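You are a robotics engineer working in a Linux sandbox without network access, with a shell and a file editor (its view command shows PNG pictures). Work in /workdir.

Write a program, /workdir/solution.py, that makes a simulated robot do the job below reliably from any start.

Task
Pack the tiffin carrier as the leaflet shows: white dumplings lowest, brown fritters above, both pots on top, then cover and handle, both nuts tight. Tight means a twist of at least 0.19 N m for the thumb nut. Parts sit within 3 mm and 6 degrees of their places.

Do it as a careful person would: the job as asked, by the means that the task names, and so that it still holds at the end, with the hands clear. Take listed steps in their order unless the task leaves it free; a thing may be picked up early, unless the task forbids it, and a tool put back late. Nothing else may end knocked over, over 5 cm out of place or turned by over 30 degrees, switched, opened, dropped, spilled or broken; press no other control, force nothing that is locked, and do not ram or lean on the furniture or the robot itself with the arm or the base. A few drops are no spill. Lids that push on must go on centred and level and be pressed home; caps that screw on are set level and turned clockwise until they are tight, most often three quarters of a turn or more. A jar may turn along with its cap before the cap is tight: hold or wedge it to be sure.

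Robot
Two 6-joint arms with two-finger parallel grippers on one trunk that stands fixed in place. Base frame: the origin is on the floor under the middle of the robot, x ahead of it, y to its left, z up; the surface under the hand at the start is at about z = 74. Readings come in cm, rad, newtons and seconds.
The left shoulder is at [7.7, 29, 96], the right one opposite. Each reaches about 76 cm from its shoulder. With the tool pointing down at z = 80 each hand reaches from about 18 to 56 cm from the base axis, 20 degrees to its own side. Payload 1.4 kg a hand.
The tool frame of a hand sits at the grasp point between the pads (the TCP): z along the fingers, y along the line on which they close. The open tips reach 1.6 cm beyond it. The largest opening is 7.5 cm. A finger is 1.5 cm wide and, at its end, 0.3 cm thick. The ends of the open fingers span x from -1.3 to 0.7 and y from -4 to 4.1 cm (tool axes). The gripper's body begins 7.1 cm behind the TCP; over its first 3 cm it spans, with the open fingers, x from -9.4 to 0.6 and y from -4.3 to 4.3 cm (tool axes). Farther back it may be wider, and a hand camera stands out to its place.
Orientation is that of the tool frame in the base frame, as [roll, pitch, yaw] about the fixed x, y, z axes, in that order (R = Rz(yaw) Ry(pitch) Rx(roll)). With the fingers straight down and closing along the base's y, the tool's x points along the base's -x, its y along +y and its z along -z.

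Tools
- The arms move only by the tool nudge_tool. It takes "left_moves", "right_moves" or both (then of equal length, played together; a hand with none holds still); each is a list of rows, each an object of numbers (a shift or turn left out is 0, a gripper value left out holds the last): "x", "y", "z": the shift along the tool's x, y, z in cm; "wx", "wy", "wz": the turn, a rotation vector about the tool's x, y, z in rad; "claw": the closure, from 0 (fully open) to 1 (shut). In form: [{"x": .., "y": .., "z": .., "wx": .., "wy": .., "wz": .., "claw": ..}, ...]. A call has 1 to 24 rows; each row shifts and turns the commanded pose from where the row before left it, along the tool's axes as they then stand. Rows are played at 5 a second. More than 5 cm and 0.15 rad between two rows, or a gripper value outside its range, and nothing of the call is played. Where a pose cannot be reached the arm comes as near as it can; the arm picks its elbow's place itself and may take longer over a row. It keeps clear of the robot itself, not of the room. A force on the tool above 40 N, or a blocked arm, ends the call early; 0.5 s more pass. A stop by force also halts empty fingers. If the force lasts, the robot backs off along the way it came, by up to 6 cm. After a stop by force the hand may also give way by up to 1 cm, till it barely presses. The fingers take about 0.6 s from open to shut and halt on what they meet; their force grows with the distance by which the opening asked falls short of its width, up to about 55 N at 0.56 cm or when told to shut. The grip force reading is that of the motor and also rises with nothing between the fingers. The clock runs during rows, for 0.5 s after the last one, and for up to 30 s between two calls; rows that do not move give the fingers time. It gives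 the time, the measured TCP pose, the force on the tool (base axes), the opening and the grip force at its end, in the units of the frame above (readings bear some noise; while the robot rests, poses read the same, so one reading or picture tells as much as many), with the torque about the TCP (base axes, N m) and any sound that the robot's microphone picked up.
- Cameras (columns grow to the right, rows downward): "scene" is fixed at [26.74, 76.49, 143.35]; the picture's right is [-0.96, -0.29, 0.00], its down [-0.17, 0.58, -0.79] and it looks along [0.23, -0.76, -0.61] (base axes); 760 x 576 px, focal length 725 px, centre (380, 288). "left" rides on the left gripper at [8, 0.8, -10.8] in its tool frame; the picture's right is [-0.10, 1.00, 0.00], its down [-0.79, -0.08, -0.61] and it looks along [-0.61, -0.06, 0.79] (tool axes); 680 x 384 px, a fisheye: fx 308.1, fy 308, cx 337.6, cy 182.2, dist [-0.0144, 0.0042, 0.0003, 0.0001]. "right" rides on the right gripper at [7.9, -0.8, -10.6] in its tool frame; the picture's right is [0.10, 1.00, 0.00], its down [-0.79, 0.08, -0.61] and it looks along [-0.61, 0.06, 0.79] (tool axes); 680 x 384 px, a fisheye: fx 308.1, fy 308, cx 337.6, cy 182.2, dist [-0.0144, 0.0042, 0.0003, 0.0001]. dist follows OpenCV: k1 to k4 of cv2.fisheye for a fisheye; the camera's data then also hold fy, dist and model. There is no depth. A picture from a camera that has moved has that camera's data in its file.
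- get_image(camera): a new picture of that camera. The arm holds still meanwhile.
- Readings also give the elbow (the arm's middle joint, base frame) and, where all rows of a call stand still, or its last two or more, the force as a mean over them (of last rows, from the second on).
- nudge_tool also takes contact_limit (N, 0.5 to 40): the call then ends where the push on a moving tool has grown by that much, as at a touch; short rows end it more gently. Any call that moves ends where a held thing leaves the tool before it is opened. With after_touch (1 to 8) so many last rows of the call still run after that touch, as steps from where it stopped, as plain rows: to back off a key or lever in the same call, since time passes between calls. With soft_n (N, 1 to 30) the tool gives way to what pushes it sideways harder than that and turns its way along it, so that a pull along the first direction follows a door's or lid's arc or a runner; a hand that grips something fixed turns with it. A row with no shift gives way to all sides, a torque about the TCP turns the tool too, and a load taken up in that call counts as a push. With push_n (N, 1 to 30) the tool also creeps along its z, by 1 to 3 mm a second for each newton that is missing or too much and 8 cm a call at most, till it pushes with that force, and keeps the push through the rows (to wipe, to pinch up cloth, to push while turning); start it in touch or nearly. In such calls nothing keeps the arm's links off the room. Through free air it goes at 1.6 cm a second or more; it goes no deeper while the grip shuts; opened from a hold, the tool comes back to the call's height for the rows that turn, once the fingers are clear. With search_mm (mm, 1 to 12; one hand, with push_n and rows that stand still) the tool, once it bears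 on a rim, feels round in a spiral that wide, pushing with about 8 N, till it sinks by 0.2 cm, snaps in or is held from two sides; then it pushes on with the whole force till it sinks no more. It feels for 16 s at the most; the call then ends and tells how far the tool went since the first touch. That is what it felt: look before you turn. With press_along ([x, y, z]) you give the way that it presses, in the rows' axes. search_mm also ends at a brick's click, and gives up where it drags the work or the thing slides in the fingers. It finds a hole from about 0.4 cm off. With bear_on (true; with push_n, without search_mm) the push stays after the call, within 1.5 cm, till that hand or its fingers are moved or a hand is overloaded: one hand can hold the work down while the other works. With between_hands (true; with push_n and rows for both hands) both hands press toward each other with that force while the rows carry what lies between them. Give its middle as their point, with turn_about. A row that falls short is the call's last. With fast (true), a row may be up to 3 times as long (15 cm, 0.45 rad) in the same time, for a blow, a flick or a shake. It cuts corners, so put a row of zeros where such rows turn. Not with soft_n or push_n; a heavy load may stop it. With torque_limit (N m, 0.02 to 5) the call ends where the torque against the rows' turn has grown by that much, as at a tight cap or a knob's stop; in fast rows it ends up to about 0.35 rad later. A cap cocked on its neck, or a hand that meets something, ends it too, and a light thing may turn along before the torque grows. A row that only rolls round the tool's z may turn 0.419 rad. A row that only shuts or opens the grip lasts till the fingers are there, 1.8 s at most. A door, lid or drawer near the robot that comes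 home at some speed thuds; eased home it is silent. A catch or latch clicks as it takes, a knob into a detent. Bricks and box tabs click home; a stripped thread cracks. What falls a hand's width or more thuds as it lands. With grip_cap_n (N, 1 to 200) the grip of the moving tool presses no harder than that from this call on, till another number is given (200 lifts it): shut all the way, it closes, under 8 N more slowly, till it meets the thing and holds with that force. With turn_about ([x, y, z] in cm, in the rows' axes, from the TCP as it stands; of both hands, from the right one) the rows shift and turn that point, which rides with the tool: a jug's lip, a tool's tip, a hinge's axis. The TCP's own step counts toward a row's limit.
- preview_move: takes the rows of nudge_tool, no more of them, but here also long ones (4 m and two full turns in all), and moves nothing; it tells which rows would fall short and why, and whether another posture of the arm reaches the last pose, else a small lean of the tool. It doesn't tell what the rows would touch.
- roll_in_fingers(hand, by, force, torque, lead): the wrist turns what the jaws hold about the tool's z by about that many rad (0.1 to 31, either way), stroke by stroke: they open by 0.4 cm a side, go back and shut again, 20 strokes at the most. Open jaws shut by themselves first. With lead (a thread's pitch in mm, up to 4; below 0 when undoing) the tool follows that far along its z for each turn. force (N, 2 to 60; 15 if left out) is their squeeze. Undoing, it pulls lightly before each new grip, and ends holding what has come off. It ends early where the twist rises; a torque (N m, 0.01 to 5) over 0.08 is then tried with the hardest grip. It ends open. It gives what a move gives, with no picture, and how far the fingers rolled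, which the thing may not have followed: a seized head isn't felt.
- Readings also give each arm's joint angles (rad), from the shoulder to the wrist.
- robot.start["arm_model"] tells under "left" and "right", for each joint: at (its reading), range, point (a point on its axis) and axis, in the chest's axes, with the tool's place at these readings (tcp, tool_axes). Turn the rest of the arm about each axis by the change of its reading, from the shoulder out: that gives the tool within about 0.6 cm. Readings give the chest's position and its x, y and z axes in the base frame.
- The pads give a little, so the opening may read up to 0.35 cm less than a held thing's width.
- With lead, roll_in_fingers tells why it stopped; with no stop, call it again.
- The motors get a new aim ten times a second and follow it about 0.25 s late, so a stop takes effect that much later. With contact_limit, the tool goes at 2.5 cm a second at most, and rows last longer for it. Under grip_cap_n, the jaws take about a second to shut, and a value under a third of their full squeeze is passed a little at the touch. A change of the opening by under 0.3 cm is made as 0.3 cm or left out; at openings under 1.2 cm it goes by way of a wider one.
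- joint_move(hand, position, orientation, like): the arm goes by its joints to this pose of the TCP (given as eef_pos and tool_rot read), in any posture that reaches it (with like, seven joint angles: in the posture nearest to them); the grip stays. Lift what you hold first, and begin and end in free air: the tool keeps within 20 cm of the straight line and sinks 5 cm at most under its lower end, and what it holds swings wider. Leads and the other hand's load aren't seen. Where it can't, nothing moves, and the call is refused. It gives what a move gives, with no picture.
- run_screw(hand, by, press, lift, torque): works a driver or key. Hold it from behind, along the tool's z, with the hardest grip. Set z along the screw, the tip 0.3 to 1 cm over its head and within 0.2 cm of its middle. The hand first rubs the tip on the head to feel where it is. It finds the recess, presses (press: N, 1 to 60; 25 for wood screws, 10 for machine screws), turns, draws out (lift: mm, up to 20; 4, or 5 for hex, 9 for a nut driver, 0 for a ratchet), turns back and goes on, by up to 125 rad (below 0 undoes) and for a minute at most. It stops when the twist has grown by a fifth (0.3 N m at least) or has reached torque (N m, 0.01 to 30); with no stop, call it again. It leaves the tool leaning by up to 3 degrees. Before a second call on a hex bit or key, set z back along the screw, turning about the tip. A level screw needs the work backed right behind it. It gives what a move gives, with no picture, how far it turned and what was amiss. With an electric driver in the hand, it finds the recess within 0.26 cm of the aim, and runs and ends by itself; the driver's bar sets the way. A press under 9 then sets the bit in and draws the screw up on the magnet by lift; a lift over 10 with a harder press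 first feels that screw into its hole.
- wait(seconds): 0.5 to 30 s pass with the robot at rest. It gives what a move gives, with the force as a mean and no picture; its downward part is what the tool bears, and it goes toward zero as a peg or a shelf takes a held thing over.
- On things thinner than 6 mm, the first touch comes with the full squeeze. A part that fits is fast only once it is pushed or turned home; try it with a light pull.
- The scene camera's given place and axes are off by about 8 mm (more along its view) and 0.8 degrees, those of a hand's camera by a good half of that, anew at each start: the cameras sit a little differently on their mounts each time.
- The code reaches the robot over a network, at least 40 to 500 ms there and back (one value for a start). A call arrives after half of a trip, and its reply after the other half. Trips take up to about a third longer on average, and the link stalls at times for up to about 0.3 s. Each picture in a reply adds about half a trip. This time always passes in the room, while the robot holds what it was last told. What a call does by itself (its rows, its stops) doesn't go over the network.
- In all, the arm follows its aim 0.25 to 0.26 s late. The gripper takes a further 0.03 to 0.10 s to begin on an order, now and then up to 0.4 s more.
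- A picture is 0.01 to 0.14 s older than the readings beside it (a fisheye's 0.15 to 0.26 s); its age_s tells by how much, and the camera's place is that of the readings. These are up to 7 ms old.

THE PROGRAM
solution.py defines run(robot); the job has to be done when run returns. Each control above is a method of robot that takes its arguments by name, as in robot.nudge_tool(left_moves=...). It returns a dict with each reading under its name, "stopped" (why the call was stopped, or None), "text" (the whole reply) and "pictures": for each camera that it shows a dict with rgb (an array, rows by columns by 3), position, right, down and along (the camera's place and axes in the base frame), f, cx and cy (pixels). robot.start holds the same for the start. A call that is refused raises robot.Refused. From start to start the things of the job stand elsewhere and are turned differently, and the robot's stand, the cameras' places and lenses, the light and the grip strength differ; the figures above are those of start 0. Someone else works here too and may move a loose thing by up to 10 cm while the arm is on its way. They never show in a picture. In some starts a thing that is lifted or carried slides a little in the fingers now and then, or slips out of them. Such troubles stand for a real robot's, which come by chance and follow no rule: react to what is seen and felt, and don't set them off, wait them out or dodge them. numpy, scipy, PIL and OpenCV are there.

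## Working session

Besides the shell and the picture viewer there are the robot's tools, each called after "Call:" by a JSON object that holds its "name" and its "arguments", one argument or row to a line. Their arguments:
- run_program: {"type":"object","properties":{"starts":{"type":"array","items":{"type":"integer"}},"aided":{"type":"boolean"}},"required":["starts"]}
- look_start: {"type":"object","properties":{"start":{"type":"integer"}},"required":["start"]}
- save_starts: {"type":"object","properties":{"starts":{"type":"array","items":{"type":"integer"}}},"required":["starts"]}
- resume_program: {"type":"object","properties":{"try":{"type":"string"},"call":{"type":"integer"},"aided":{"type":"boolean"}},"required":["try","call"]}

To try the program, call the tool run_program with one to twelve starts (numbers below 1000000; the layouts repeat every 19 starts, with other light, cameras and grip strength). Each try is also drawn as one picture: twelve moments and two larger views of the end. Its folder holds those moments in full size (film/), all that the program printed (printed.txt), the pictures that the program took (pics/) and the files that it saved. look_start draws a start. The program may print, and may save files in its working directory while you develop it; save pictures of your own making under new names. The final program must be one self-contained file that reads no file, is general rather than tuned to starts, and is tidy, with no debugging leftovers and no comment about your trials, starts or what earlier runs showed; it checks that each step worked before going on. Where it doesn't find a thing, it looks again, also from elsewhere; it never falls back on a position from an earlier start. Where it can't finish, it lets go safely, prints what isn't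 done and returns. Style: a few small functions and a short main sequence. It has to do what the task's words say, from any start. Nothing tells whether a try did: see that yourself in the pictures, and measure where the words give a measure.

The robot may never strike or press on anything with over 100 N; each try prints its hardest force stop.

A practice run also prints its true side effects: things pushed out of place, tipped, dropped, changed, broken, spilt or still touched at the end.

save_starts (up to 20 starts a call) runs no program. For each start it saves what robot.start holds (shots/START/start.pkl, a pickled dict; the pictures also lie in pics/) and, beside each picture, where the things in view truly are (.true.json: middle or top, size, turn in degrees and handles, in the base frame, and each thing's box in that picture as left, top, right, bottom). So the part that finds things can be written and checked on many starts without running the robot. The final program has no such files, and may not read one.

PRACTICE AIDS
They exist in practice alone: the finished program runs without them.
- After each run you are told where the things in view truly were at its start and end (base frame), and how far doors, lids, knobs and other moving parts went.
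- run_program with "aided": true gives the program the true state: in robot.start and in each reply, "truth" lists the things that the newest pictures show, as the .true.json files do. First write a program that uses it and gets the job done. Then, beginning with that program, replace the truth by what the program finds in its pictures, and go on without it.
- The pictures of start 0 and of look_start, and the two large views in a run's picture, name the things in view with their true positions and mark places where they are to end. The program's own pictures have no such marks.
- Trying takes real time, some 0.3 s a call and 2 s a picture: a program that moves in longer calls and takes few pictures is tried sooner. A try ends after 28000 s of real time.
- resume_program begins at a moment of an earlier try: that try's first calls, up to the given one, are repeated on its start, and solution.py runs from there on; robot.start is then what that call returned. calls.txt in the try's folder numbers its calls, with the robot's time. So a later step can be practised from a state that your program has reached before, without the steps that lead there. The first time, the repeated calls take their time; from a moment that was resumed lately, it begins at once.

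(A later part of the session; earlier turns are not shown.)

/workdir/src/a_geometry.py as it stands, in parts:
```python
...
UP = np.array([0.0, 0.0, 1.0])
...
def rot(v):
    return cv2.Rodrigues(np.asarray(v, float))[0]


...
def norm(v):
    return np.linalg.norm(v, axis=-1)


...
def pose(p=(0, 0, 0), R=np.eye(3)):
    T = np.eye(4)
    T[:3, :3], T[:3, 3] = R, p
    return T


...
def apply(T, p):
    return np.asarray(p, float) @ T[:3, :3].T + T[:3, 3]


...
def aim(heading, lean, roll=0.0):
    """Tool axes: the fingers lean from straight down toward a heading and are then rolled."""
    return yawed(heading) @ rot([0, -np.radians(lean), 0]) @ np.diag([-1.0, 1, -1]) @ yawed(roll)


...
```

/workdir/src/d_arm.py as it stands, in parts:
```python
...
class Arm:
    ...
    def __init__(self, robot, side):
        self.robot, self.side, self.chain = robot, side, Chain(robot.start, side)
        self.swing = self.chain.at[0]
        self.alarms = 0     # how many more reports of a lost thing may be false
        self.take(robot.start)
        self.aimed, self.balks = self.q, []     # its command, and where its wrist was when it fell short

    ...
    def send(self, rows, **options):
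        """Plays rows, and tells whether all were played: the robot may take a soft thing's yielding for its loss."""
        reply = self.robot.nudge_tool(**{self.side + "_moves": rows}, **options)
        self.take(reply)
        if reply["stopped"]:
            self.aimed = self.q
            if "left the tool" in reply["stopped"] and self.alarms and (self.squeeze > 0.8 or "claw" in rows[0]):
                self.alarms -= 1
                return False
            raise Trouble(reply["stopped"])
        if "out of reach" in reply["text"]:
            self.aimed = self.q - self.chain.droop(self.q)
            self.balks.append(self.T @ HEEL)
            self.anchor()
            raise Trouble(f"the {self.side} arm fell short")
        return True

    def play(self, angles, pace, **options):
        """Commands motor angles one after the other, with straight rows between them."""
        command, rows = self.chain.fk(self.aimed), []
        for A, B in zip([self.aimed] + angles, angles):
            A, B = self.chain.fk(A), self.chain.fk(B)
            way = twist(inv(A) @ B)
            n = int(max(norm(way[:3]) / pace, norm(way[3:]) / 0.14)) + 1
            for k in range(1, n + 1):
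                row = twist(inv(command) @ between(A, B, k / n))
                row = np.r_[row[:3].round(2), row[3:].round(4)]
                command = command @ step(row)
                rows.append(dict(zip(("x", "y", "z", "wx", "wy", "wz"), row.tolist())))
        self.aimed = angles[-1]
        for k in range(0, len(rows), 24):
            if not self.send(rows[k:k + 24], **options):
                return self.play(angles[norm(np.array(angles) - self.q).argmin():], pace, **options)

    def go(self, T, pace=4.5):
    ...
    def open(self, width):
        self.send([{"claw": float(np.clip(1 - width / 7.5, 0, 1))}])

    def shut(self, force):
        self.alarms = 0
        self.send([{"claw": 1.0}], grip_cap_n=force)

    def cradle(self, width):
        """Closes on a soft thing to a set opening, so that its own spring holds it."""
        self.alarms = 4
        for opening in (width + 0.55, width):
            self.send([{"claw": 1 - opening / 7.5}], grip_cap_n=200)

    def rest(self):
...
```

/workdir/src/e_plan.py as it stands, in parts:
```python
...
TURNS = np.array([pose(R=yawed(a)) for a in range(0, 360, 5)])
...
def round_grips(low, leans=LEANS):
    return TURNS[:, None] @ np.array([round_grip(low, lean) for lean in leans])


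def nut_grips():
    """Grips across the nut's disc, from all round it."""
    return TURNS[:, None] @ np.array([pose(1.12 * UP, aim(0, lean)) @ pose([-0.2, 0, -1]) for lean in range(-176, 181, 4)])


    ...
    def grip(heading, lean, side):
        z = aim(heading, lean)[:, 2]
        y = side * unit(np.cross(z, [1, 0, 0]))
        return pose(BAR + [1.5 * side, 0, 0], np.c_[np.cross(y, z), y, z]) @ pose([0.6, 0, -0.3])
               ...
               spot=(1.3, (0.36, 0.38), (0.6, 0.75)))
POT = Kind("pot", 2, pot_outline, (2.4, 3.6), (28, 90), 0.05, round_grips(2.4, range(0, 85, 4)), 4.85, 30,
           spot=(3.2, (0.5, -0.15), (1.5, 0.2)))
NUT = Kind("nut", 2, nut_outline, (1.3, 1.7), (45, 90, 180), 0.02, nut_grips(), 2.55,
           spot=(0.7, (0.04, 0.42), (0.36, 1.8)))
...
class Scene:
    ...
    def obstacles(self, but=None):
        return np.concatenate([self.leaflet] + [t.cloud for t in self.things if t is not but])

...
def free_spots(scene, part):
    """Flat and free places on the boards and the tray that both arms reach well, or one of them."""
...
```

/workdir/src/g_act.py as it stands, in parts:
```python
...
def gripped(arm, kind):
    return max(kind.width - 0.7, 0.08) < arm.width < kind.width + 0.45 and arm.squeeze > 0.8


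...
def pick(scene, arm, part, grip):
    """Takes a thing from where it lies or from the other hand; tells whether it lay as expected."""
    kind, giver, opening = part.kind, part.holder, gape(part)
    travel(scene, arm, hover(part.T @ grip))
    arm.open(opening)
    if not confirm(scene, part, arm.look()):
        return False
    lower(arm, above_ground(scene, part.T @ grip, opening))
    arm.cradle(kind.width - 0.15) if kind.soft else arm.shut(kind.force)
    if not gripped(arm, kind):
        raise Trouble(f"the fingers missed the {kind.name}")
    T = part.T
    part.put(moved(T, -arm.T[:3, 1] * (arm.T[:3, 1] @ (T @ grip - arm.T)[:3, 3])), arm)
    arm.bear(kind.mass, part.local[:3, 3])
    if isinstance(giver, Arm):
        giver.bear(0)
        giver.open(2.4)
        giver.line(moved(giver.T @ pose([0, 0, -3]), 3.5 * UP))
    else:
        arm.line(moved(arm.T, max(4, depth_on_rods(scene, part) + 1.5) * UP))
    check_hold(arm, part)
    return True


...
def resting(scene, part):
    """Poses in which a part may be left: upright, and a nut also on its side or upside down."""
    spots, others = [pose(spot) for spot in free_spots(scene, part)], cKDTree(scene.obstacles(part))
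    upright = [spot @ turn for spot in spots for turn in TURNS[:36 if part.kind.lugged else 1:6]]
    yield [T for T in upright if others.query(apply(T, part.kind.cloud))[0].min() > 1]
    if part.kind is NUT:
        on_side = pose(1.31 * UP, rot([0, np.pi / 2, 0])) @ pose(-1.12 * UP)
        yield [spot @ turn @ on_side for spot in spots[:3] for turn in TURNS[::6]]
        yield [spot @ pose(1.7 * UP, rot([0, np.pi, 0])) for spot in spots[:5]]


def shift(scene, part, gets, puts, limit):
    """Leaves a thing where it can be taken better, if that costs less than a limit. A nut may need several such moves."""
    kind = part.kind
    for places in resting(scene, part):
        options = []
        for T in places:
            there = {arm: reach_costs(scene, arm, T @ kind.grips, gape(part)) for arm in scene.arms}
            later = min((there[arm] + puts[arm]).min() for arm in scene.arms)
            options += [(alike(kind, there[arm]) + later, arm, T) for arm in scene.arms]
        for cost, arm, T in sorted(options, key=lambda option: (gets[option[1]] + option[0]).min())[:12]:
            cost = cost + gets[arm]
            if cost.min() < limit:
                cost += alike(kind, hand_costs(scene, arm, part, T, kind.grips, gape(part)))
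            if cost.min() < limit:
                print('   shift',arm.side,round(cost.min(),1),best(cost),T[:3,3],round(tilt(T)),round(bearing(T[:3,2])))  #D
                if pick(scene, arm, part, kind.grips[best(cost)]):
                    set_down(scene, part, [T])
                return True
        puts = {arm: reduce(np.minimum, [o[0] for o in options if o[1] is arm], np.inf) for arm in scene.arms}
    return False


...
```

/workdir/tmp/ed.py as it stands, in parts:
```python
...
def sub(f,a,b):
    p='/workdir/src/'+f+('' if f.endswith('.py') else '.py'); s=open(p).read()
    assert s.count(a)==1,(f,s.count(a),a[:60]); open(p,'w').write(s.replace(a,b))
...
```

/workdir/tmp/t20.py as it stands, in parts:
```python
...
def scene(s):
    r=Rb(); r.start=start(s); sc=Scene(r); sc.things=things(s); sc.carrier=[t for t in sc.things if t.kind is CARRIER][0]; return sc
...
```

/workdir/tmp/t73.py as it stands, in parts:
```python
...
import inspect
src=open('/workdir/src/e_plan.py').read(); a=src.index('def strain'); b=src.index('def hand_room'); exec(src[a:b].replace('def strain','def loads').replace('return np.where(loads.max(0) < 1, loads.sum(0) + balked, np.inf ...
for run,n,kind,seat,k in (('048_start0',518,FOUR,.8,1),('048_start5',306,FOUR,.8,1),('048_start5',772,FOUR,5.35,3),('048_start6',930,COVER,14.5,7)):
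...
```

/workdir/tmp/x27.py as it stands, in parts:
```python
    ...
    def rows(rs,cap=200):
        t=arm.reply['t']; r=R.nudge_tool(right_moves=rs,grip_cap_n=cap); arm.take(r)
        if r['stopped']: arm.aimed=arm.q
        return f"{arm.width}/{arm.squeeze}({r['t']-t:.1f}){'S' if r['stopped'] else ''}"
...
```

View /workdir/runs/052_start38/film.png

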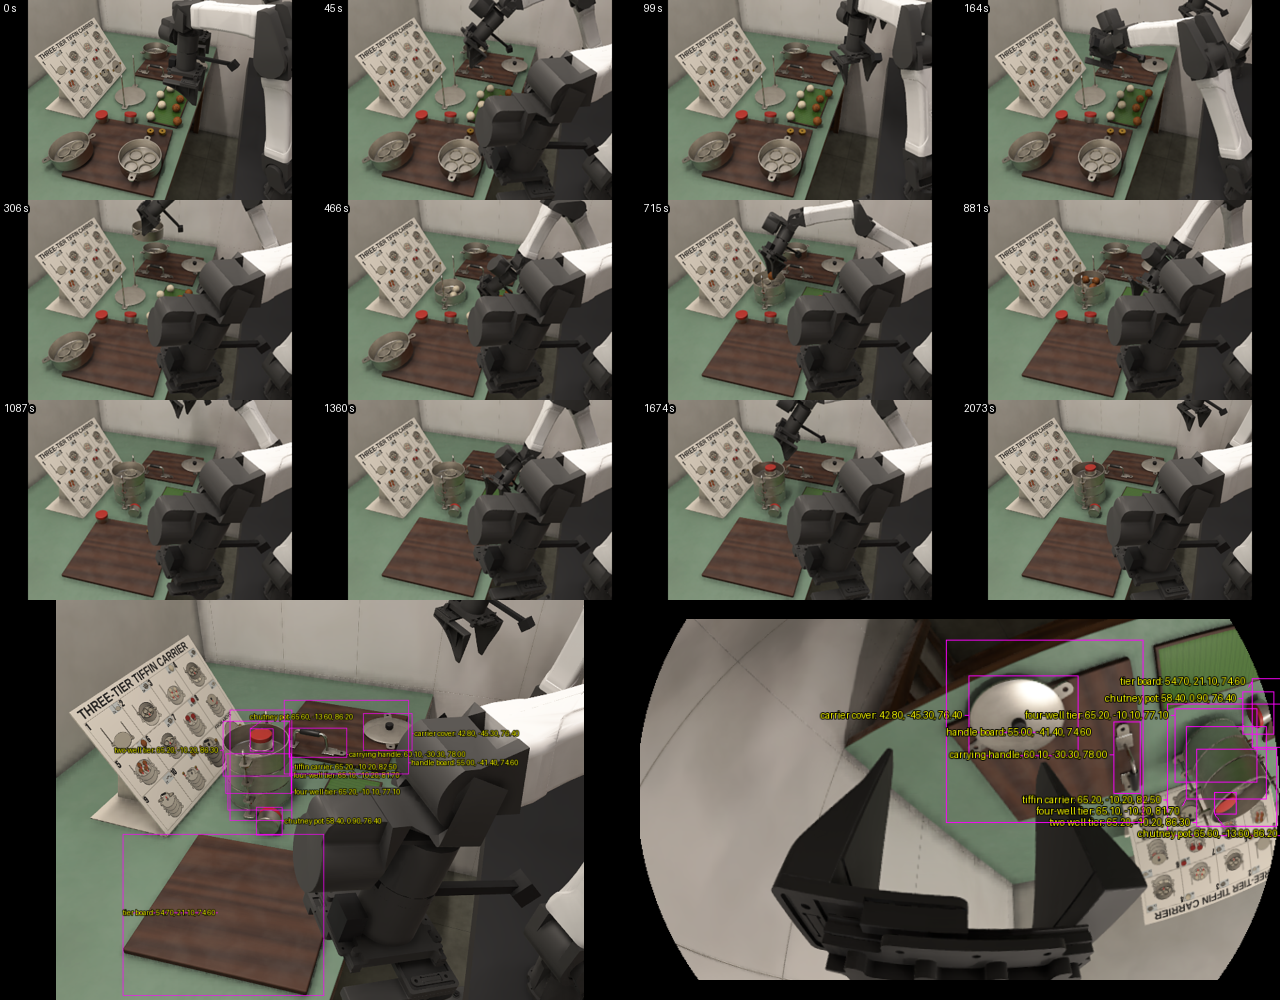

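```bash
cd /workdir; python3 - <<'E'
import sys; sys.path.insert(0,'tmp')
from ed import *
f='d_arm.py'
sub(f,'''        self.alarms = 0     # how many more reports of a lost thing may be false\n''','')
sub(f,'''        """Plays rows, and tells whether all were played: the robot may take a soft thing's yielding for its loss."""\n''','')
sub(f,'''            if "left the tool" in reply["stopped"] and self.alarms and (self.squeeze > 0.8 or "claw" in rows[0]):
                self.alarms -= 1
                return False
''','')
sub(f,'''arm fell short")
        return True
''','''arm fell short")
''')
sub(f,'''            if not self.send(rows[k:k + 24], **options):
                return self.play(angles[norm(np.array(angles) - self.q).argmin():], pace, **options)
''','''            self.send(rows[k:k + 24], **options)
''')
sub(f,'''        self.send([{"claw": float(np.clip(1 - width / 7.5, 0, 1))}])
''','''        self.send([{"claw": float(np.clip(1 - width / 7.5, 0, 1))}], grip_cap_n=200)
''')
sub(f,'''        self.alarms = 0
        self.send([{"claw": 1.0}]''','''        self.send([{"claw": 1.0}]''')
sub(f,'''        """Closes on a soft thing to a set opening, so that its own spring holds it."""
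        self.alarms = 4
        for opening in (width + 0.55, width):
            self.send([{"claw": 1 - opening / 7.5}], grip_cap_n=200)
''','''        """Takes a soft thing with the lightest grip. The fingers close in steps of 0.3 cm, so they start from where
        one step ends at the width at which it is held, and are not asked to go much farther."""
        self.open(width + 0.99)
        self.send([{"claw": 1 - (width - 0.38) / 7.5}], grip_cap_n=1)
''')
f='g_act.py'
sub(f,"arm.cradle(kind.width - 0.15) if","arm.cradle(kind.width) if")
sub(f,'''    return max(kind.width - 0.7, 0.08) < arm.width < kind.width + 0.45 and arm.squeeze > 0.8
''','''    pressing = arm.squeeze > 0.7 or kind.soft and arm.width > kind.width - 0.17
    return pressing and max(kind.width - 0.7, 0.08) < arm.width < kind.width + 0.45
''')
sub(f,'''    """Poses in which a part may be left: upright, and a nut also on its side or upside down."""
    spots, others = [pose(spot) for spot in free_spots(scene, part)], cKDTree(scene.obstacles(part))
    upright = [spot @ turn for spot in spots for turn in TURNS[:36 if part.kind.lugged else 1:6]]
    yield [T for T in upright if others.query(apply(T, part.kind.cloud))[0].min() > 1]
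    if part.kind is NUT:
        on_side = pose(1.31 * UP, rot([0, np.pi / 2, 0])) @ pose(-1.12 * UP)
        yield [spot @ turn @ on_side for spot in spots[:3] for turn in TURNS[::6]]
        yield [spot @ pose(1.7 * UP, rot([0, np.pi, 0])) for spot in spots[:5]]
''','''    """Poses in which a part may be left: upright, then on its side and upside down if it can lie so."""
    kind, spots = part.kind, [pose(spot) for spot in free_spots(scene, part)]
    others = cKDTree(scene.obstacles(part))
    upright = [spot @ turn for spot in spots for turn in TURNS[:36 if kind.lugged else 1:6]]
    yield [T for T in upright if others.query(apply(T, kind.cloud))[0].min() > 1]
    if 90 in kind.leans:
        on_side = pose(kind.radius * UP, rot([0, np.pi / 2, 0])) @ pose(-0.66 * kind.height * UP)
        yield [spot @ turn @ on_side for spot in spots[:3] for turn in TURNS[::6]]
    if 180 in kind.leans:
        yield [spot @ pose(kind.height * UP, rot([0, np.pi, 0])) for spot in spots[:5]]
''')
sub(f,"if that costs less than a limit. A nut may need several such moves.","if that costs less than a limit. It may take several such moves.")
f='e_plan.py'
sub(f,'''def nut_grips():
    """Grips across the nut's disc, from all round it."""
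    return TURNS[:, None] @ np.array([pose(1.12 * UP, aim(0, lean)) @ pose([-0.2, 0, -1]) for lean in range(-176, 181, 4)])
''','''def disc_grips(height, leans):
    """Grips across a disc that may lie any way."""
    return TURNS[:, None] @ np.array([pose(height * UP, aim(0, lean)) @ pose([-0.2, 0, -1]) for lean in leans])


def pot_grips():
    """Grips across the lid: from above, and from those sides from which only a fallen pot is taken."""
    return np.concatenate([round_grips(2.4, range(0, 85, 4)), disc_grips(3.0, [*range(-140, -43, 8), *range(92, 141, 8)])], 1)
''')
sub(f,"round_grips(2.4, range(0, 85, 4)), 4.85, 30,","pot_grips(), 4.85, 30,")
sub(f,"nut_grips(), 2.55,","disc_grips(1.12, range(-176, 181, 4)), 2.55,")
E
grep -n "def pot_outline" -A14 src/b_edges.py src/a_geometry.py; cat tmp/t87.py; grep -n "def rebuild" -A25 tmp/dev.py; bash tmp/sh.sh 052_38 743 2000 'xx' | grep -v "^snap\|^ hold\|refit" | cut -c1-200 | head -30
```

```text
src/b_edges.py:110:def pot_outline(eye):
src/b_edges.py-111-    return np.r_[drum(2.44, 2.7, 3.57, eye), facing(ring(2.35, 0.1, n=16), eye), flanks([0, 0, 0.2], [0, 0, 2.4], 2.35, eye)]
src/b_edges.py-112-
src/b_edges.py-113-
src/b_edges.py-114-def nut_outline(eye):
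src/b_edges.py-115-    """Seen nearly edge on, its faces give no edges of their own."""
src/b_edges.py-116-    above, below = np.array([eye[2] - 1.7, 0.58 - eye[2]]) > 0.2 * norm(eye[:2])
src/b_edges.py-117-    top, middle, bottom = (ring(r, z, n=n) if whole else facing(ring(r, z, n=n), eye)
src/b_edges.py-118-                           for r, z, n, whole in ((1.31, 1.7, 32, above), (1.31, 0.58, 32, below), (0.785, 0, 20, below)))
src/b_edges.py-119-    inner = np.r_[bottom, flanks([0, 0, 0.03], [0, 0, 0.48], 0.785, eye, 5), ring(0.28, 1.71 * above, n=8 * (above | below))]
src/b_edges.py-120-    return np.r_[top, middle, flanks([0, 0, 0.58], [0, 0, 1.7], 1.31, eye, 3), past(inner, eye, 1.31, 0.58, 1.7)]
src/b_edges.py-121-
src/b_edges.py-122-
src/b_edges.py-123-def ball_outline(eye):
src/b_edges.py-124-    sight = eye - [0, 0, 1.65]
exec(open('/workdir/tmp/dev.py').read())
run='050_start37'
sc=rebuild(run,1050,9); nut=min(sc.on(None,NUT),key=lambda t:t.T[0,3])
for t in sc.things:
    if t.kind not in(NUT,CARRIER): t.put(t.T,sc.carrier)
T,sh=size_up(NUT,pose(nut.middle-.8*UP),[view(run,1042),view(run,1050)]); nut.put(T)
def examine(*a): pass
def pick(scene,arm,part,grip):
    H=part.T@grip; print('pick',arm.side,H[:3,3],H[:3,2],(H@HEEL)[:3]); part.holder=None; part.grip=grip; part.arm=arm; return True
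def set_down(scene,part,places): print('set',places[0][:3,3],tilt(places[0])); part.put(places[0])
def check_nuts(s): pass
def start_nut(s,n,x): print('start',x)
t0=time.time(); place_nut(sc,ROD); print(time.time()-t0)
91:def rebuild(run,n=None,k=1):
92-    """a scene as it was at a snap (things loose unless set by the caller)"""
93-    D=ck(run,k); sc=Scene.__new__(Scene); arms=[]
94-    for d in D['arms']:
95-        A=Arm.__new__(Arm); A.__dict__.update(d); A.chain=Chain.__new__(Chain); A.chain.__dict__.update(d['chain']); A.balks=[]; arms.append(A)
96-    sc.arms=sc.left,sc.right=tuple(arms); sc.doubts=[]; sc.floor,sc.leaflet,sc.aside=D['floor'],D['leaflet'],0
97-    sc.things=[Thing(KINDS[m],T) for m,T,h in D['things']]
98-    for t,(m,T,h) in zip(sc.things,D['things']): t.holder=None if h is None else getattr(sc,h) if isinstance(h,str) else sc.things[h]
99-    if n:
100-        R=records(run); sc.things=[Thing(KINDS[m],T) for m,T in R[n]['things']]
101-        for A in arms:
102-            r=[R[i] for i in sorted(R) if i<=n and R[i]['side']==A.side][-1]; A.chain.__dict__.update(r['chain']); b=r['bent']; A.swing=b[0]; A.q=b-A.chain.sag(b); A.q=b-A.chain.sag(A.q); A.width=r['opening']
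103-    sc.carrier=[t for t in sc.things if t.kind is CARRIER][0]; return sc
 from fill/bring call 743
Trouble with the pots: the pot is out of reach.
 wells [1.38 1.89]
 fill [] 0
 bring pot [67.81 8.83 74.75] left inf [0 0] [0.6 8.5] [inf 1.9] meet inf
 shift left 3.0 (np.int64(68), np.int64(14)) [43. -6. 74.8] 0 0
 bring pot [43.07 -6.2 75.08] right 2.3 [13 13] [0.2 8.5] [0.1 1.9] meet inf
 nest 1.8 0.05
 lowered [-0.03 0.02 0.17] [ 0. -0.2 0.7 -0.8 0.2 0.1]
 inside [ 3.4 -0.1 0.28] 0.4 0.64 [0.76 0.27]
 inside [ 3.39 -0.07 0.26] 0.4 0.62 [0.77 0.3 ]
 fill [np.float64(0.28)] 1
 examine pot [56.96 2.61 76.3 ] 89 -80 0.62
 bring pot [56.96 2.61 76.3 ] left inf [0 0] [inf 9.9] [inf 1.4] meet inf
 from fill/bring call 905
Trouble with the pots: the pot is out of reach.
 wells [1.43 1.92]
 inside [ 3.42 -0.14 0.3 ] 0.7 0.69 [0.78 0.14]
 fill [np.float64(0.53)] 1
 bring pot [56.89 2.58 76.3 ] left inf [0 0] [inf 9.8] [inf 1.4] meet inf
 from fill/bring call 966
Trouble with the pots: the pot is out of reach.
 wells [1.42 1.94]
 inside [ 3.43 -0.12 0.29] 0.8 0.7 [0.79 0.16]
 fill [np.float64(0.48)] 1
 bring pot [57.02 2.5 76.12] left inf [0 0] [inf 9.9] [inf 1.4] meet inf
 from fill/bring call 1031
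Trouble with the pots: the pot is out of reach.
 wells [1.42 1.91]
 inside [ 3.41 -0.14 0.3 ] 0.7 0.65 [0.82 0.14]
```

```bash
cd /workdir; bash tmp/mk.sh; python3 -m py_compile solution.py && wc -l solution.py; cat tmp/t87.py; cat tmp/mk.sh; ls runs | tail -5
```

```text
2193 solution.py
exec(open('/workdir/tmp/dev.py').read())
run='050_start37'
sc=rebuild(run,1050,9); nut=min(sc.on(None,NUT),key=lambda t:t.T[0,3])
for t in sc.things:
    if t.kind not in(NUT,CARRIER): t.put(t.T,sc.carrier)
T,sh=size_up(NUT,pose(nut.middle-.8*UP),[view(run,1042),view(run,1050)]); nut.put(T)
def examine(*a): pass
def pick(scene,arm,part,grip):
    H=part.T@grip; print('pick',arm.side,H[:3,3],H[:3,2],(H@HEEL)[:3]); part.holder=None; part.grip=grip; part.arm=arm; return True
def set_down(scene,part,places): print('set',places[0][:3,3],tilt(places[0])); part.put(places[0])
def check_nuts(s): pass
def start_nut(s,n,x): print('start',x)
t0=time.time(); place_nut(sc,ROD); print(time.time()-t0)
#!/bin/bash
cd /workdir; cat src/[a-y]_*.py src/z_exp.py ${1:+tmp/$1.py} > solution.py; python3 -m py_compile solution.py; rm -rf __pycache__; python3 -m pyflakes solution.py 2>/dev/null | head
061_start40
061_start41
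061_start44
061_start46
061_start47
```

```bash
cd /workdir; cat src/e_plan.py
```

```text
# ---------------------------------------------------------------- the things and how to hold them

TABLE, TRAY, BOARD = 74.0, 74.8, 75.2   # heights of their tops
CELL = 0.25
GRID = np.float32(np.dstack(np.meshgrid(np.arange(16, 86, CELL), np.arange(-72, 52, CELL), indexing="ij")))
TIPS, LUG = 16.95, 15.85                # heights over the carrier's foot: the rods' tips, the handle's lugs
TURNS = np.array([pose(R=yawed(a)) for a in range(0, 360, 5)])
LEANS = range(12, 53, 4)
CORNER = np.array([0.6, 0, 1.6])        # the lowest corner of a leaning finger, in the tool frame


def round_grip(low, lean):
    """A grip across an upright cylinder, with the fingers down to a height."""
    return pose([max(lean - 30, 0) / 100, 0, low], aim(0, lean)) @ pose(-CORNER)


def round_grips(low, leans=LEANS):
    return TURNS[:, None] @ np.array([round_grip(low, lean) for lean in leans])


def disc_grips(height, leans):
    """Grips across a disc that may lie any way."""
    return TURNS[:, None] @ np.array([pose(height * UP, aim(0, lean)) @ pose([-0.2, 0, -1]) for lean in leans])


def pot_grips():
    """Grips across the lid: from above, and from those sides from which only a fallen pot is taken."""
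    return np.concatenate([round_grips(2.4, range(0, 85, 4)), disc_grips(3.0, [*range(-140, -43, 8), *range(92, 141, 8)])], 1)


def wall_grips():
    return TURNS[:, None] @ np.array([pose([6.88, 0, 2.5 + max(lean - 44, 0) / 22], aim(side, lean)) @ pose(-CORNER)
                                      for side in (-90, 90) for lean in range(24, 69, 4)])


def bar_grips():
    """Grips across the handle's bar, near that end of it which the camera is over."""
    def grip(heading, lean, side):
        z = aim(heading, lean)[:, 2]
        y = side * unit(np.cross(z, [1, 0, 0]))
        return pose(BAR + [1.5 * side, 0, 0], np.c_[np.cross(y, z), y, z]) @ pose([0.6, 0, -0.3])
    return np.array([[grip(a, lean, side) for side in (-1, 1) for lean in LEANS] for a in range(0, 360, 5)])


class Kind:
    """What all things of one sort have in common."""

    def __init__(self, name, count, outline, size, leans=(), mass=0, grips=None, width=0, force=200, under=None, spot=None):
        self.name, self.count, self.outline = name, count, outline
        self.radius, self.height = size
        self.leans = leans          # how far it may be found tilted
        self.mass, self.grips, self.width, self.force = mass, grips, width, force
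        self.under, self.lugged = under, under is not None      # the height of its lugs' underside
        self.soft = outline is ball_outline
        self.spot = spot            # seen from above: height, and bounds of log(red/green) and log(green/blue)
        eyes = [[0, 1, 99.0]] + [60 * toward(a) + [0, 0, 5] for a in (0, 90, 180, 270)]
        cloud = np.concatenate([outline(np.array(eye))[:, :3] for eye in eyes])
        self.cloud = cloud[np.unique((cloud / 0.35).round(), axis=0, return_index=True)[1]]


CARRIER = Kind("carrier", 1, carrier_outline, (7, 0.6), under=0)
FOUR = Kind("four-well tier", 2, tier_outline, (7, 4.55), (10,), 0.2, wall_grips(), 0.2, under=3.33)
TWO = Kind("two-well tier", 1, tier_outline, (7, 4.55), (10,), 0.2, wall_grips(), 0.2, under=3.33)
COVER = Kind("cover", 1, cover_outline, (7, 0.6), (10,), 0.1, round_grips(1.35, range(12, 65, 4)), 2.1, under=0)
HANDLE = Kind("handle", 1, handle_outline, (3, 5.5), (), 0.08, bar_grips(), 1.45, under=0)
DUMPLING = Kind("dumpling", 4, ball_outline, (1.75, 3.3), (), 0.02, round_grips(0.85), 3.2,
                spot=(1.3, (-0.02, 0.03), (0.08, 0.14)))
FRITTER = Kind("fritter", 4, ball_outline, (1.75, 3.3), (), 0.02, round_grips(0.85), 3.2,
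               spot=(1.3, (0.36, 0.38), (0.6, 0.75)))
POT = Kind("pot", 2, pot_outline, (2.4, 3.6), (28, 90), 0.05, pot_grips(), 4.85, 30,
           spot=(3.2, (0.5, -0.15), (1.5, 0.2)))
NUT = Kind("nut", 2, nut_outline, (1.3, 1.7), (45, 90, 180), 0.02, disc_grips(1.12, range(-176, 181, 4)), 2.55,
           spot=(0.7, (0.04, 0.42), (0.36, 1.8)))


WELLS = {FOUR: np.array([(x, y, 0.35) for x in (-2.47, 2.47) for y in (-2.47, 2.47)]),
         TWO: np.array([(-3.35, 0, 0.35), (3.35, 0, 0.35)])}
RINGS = {FOUR: 2.15, TWO: 2.75}     # the radius of their wells


class Thing:
    """A thing of the job. It lies loose, or it rides on a holder: an arm, the carrier or a tier."""

    def __init__(self, kind, T):
        self.kind = kind
        self.put(T)

    def put(self, T, holder=None):
        self.holder, self.local = holder, inv(holder.T) @ T if holder else T

    @property
    def T(self):
        return self.holder.T @ self.local if self.holder else self.local

    @property
    def middle(self):
        return apply(self.T, self.kind.height / 2 * UP)

    @property
    def cloud(self):
        return apply(self.T, self.kind.cloud)


class Scene:
    """The two arms and the things of the job."""

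    def __init__(self, robot):
        self.arms = self.left, self.right = Arm(robot, "left"), Arm(robot, "right")
        self.things, self.carrier, self.leaflet = [], None, np.zeros((0, 3))
        self.doubts = []    # things that were seen too poorly to be counted
        self.floor = np.full(GRID.shape[:2], BOARD)
        self.aside = 0      # how far aside of their usual places the hands look about

    def other(self, arm):
        return self.left if arm is self.right else self.right

    def on(self, holder, *kinds):
        return [t for t in self.things if t.holder is holder and (t.kind in kinds or not kinds)]

    def held(self, arm):
        return next(iter(self.on(arm)), None)

    def stack(self):
        """The carrier and the parts on its rods, from below."""
        return [self.carrier] + sorted(self.on(self.carrier, FOUR, TWO, COVER, HANDLE), key=lambda t: t.T[2, 3])

    def missing(self, kind):
        return kind.count - sum(t.kind is kind for t in self.things)

    def is_new(self, thing):
        """Whether a thing is one of those still missing, and not a known one seen anew."""
        return self.missing(thing.kind) and all(norm(t.middle - thing.middle) > 1.4 * min(t.kind.radius, thing.kind.radius)
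                                                for t in self.things if t.kind.lugged == thing.kind.lugged)

    def obstacles(self, but=None):
        return np.concatenate([self.leaflet] + [t.cloud for t in self.things if t is not but])

    def ground(self, points):
        cells = np.clip((points[..., :2] - GRID[0, 0]) / CELL + 0.5, 0, np.array(self.floor.shape) - 1).astype(int)
        return self.floor[cells[..., 0], cells[..., 1]]


# ---------------------------------------------------------------- choosing grips

HAND = np.array([(x, y, z) for x in np.linspace(-9.4, 0.6, 5) for y in (-4.5, 0, 4.5) for z in range(-22, -6, 3)]
                + [(x * (2.8 - z), y, z) for x in (0, -0.65) for y in (-2, 2) for z in (-4, -1.5, 1.5)]
                + [(8.5 + x, y, -11.5 + z) for x in (-1.3, 1.3) for y in (-1.8, 1.8) for z in (-1.3, 1.3)])


def strain(arm, T):
    """The cost of tool poses: it grows toward the arm's limits and is infinite beyond them."""
    chain, camera, heel = arm.chain, T @ [8, 0, -11, 1], T @ HEEL
    stand = np.maximum((23 - camera[..., 0]) * (camera[..., 2] < 95), 21 - heel[..., 0]).clip(0) / 3
    balked = sum(3.0 * (norm(heel - place) < 7) for place in arm.balks)
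    T = inv(chain.level) @ T
    z = T[..., :3, 2]
    wrist = (T @ [-4.4, 0, -16.5, 1])[..., :3] - chain.base - chain.errors[6:9]
    out = unit(wrist * [1, 1, 0])
    side = np.cross(UP, out)
    ahead = unit(np.cross(z, side))
    down = np.cross(side, ahead)
    fourth = wrist - 7.37 * down - 2.0 * out - 4.1 * UP
    span = norm(fourth)
    forearm = np.arctan2(fourth[..., 2], (fourth * out).sum(-1)) - np.arccos(np.clip((span - 62 / span) / 50.4, 0, 1))
    pitch = np.degrees(forearm - np.arctan2(down[..., 2], (down * out).sum(-1))) - 13.7
    roll = np.degrees(np.arccos(np.clip(-(T[..., :3, 0] * ahead).sum(-1), -1, 1)))
    yaw = np.degrees(np.arcsin(np.clip((z * side).sum(-1), -1, 1)))
    loads = np.array([np.maximum(span - 42, 0) / 8.7, np.maximum(30 - span, 0) / 12,
                      pitch / 82, yaw / 68, roll / 110, stand]) ** 4
    return np.where(loads.max(0) < 1, loads.sum(0) + balked, np.inf)


def hand_room(arm, T, points, opening=None):
    """The least distance of points from the hand at T; without an opening the fingers don't count."""
    local = np.float32((points - T[..., None, :3, 3]) @ T[..., :3, :3])
    x, y, z = local[..., 0], abs(local[..., 1]), local[..., 2]
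    lens = apply(arm.chain.camera @ step(arm.chain.errors[9:]), [0, 0, -1])
    room = np.minimum(reduce(np.maximum, [x - 0.6, -9.4 - x, y - 4.5, z + 7.1, -22 - z]), norm(local - lens) - 1.9)
    if opening is not None:
        thick = np.interp(z, [-7.1, -3.4, -0.9, 1.6], [2.4, 1.75, 0.7, 0.3])
        room = np.minimum(room, reduce(np.maximum, [z - 1.6, -7.1 - z, x - 0.6, 0.84 * (0.646 * z - 1.81 - x),
                                                    opening / 2 - y, y - opening / 2 - thick]))
    return room.min(-1, initial=9)


def clearance(scene, T, opening):
    """How far the hand at T stays above the table, the boards and the tray."""
    fingers = [(x, opening / 2 + y, z) for y in (-0.6, 0.4) for z in (1.6, 0.3, -1.2) for x in (0.6, 0.646 * z - 1.81)]
    camera = ring(1.75, 1.9, (8.6, -11.5), 12)[:, [0, 2, 1]]
    half = np.r_[fingers, camera, [(-9.4, 4.5, -7.1), (0.6, 4.5, -7.1)]]
    points = np.r_[half, half * [1, -1, 1]] @ np.swapaxes(T[..., :3, :3], -1, -2) + T[..., None, :3, 3]
    return (points[..., 2] - scene.ground(points)).min(-1)


def reach_costs(scene, arm, hands, opening, rises=(0, 4)):
    """The cost of poses for a hand that comes and leaves from above; it may stay a little high of them."""
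    cost = sum(strain(arm, pose(UP * rise) @ hands) for rise in rises) / len(rises)
    within = np.isfinite(cost)
    lack = np.maximum(0.2 - clearance(scene, hands[within], opening), 0)
    cost[within] += np.where(lack < 0.55, 2 * lack, np.inf)
    return cost


def hand_costs(scene, arm, part, T, grips, opening, rises=(0, 4)):
    """The cost of grips on a part at T, with the other things round it."""
    hands, obstacles = T @ grips, scene.obstacles(part)
    cost = reach_costs(scene, arm, hands, opening, rises) + 1 + grips[..., 2, 2]
    near, own = obstacles[norm(obstacles - T[:3, 3]) < 27], apply(T, part.kind.cloud)
    within = np.argwhere(np.isfinite(cost))
    for k in range(0, len(within), 40):
        k = tuple(within[k:k + 40].T)
        room = np.min([hand_room(arm, pose(UP * rise) @ hands[k], near, opening) for rise in rises]
                      + [hand_room(arm, hands[k], own)], 0)
        cost[k] += np.where(room > 0.05, 0.25 / np.maximum(room, 0.05), np.inf)
    if part.kind in WELLS:
        cost[abs(grips[..., 1, 3]) < 2.8] = np.inf      # not at the lugs
    return cost


def gape(part):
    """How far the fingers open to take a thing."""
    kind = part.kind
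    return kind.width + (2.4 if kind.lugged else 1.0 if isinstance(part.holder, Thing) else 1.8)


def alike(kind, cost):
    """For each grip, the least cost among the grips that are the same on this thing."""
    if not kind.lugged:
        return np.broadcast_to(cost.min(0), cost.shape)
    twin = np.roll(cost, 36, 0)
    return np.minimum(cost, np.roll(twin, len(LEANS), 1) if kind is HANDLE else twin)


def best(cost):
    return np.unravel_index(cost.argmin(), cost.shape)


def hover(hand):
    """Where a hand stands to look at a thing before it takes it."""
    return moved(hand @ pose([0, 0, -2]), 4 * UP)


def elbow_room(scene, *hands):
    """The least distance between one arm's limbs and the other's hand, with the hands at these poses."""
    angles = [arm.chain.motors(T) for arm, T in zip(scene.arms, hands)]
    if any(q is None for q in angles):
        return -np.inf
    limbs = [arm.chain.limbs(q) for arm, q in zip(scene.arms, angles)]
    return min(cKDTree(points).query(apply(T, HAND))[0].min() for points, T in zip(limbs, hands[::-1]))


def meeting(scene, kind, give, take):
    """The cost, both hands' grips, and the place in the air for passing a tier from the left to the right."""
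    grips = kind.grips.reshape(-1, 4, 4)
    give, take = give.ravel(), take.ravel()
    lefts, rights = (np.argsort(cost)[:min(120, np.isfinite(cost).sum())] for cost in (give, take))
    if not len(lefts) or not len(rights):
        return [np.inf]
    away = {(x, y, 83): norm(scene.carrier.T[:2, 3] - (x, y)) for x in (30, 34, 38, 42) for y in (-16, -8, 0, 8, 16)}
    places = np.array([pose(spot) @ turn for spot in away if away[spot] > 22 for turn in TURNS[::2]])
    hands = [places @ grips[k, None] for k in (lefts, rights)]
    left, right = (np.float32(strain(arm, T) + np.where((T @ [0, 0, -20, 1])[..., 1] * side > 8, 0, np.inf))
                   for arm, T, side in zip(scene.arms, hands, (1, -1)))
    room = np.array([hand_room(scene.left, grips[lefts], np.r_[apply(H, HAND), apply(hover(H), HAND)], 2) for H in grips[rights]])
    pairs = np.where(room > 4, 2 / np.maximum(room - 3, 1), np.inf).T + give[lefts, None] + take[rights]
    options, way = [], [np.inf]
    for k in range(len(places)):
        cost = pairs + left[:, k, None] + right[:, k]
        options.append((cost.min(), grips[lefts[best(cost)[0]]], grips[rights[best(cost)[1]]], places[k]))
    for cost, one, two, place in sorted(options, key=lambda option: option[0])[:120]:
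        if cost < way[0]:
            cost += 0.4 * max(9 - elbow_room(scene, place @ one, hover(place @ two)), 0)
            way = min(way, [cost, one, two, place], key=lambda option: option[0])
    return way


def free_spots(scene, part):
    """Flat and free places on the boards and the tray that both arms reach well, or one of them."""
    lugged, floor, square = part.kind.lugged, scene.floor, np.ones((29, 29))
    flat = ((cv2.erode(floor, square) == cv2.dilate(floor, square)) & (floor > (TRAY if lugged else TABLE)))[::4, ::4]
    spots = np.dstack([GRID, floor])[::4, ::4][flat]
    spots = spots[cKDTree(scene.obstacles(part)[:, :2]).query(spots[:, :2])[0] > (8.2 if lugged else 6.5)]
    chosen = []
    for arms, count in (scene.arms, 6), ([scene.left], 9), ([scene.right], 12):
        for spot in sorted(spots, key=lambda p: max(abs(norm((p - arm.chain.base)[:2]) - 42) for arm in arms)):
            if len(chosen) < count and all(norm(spot - other) > 5 for other in chosen):
                chosen.append(spot)
    return chosen
```

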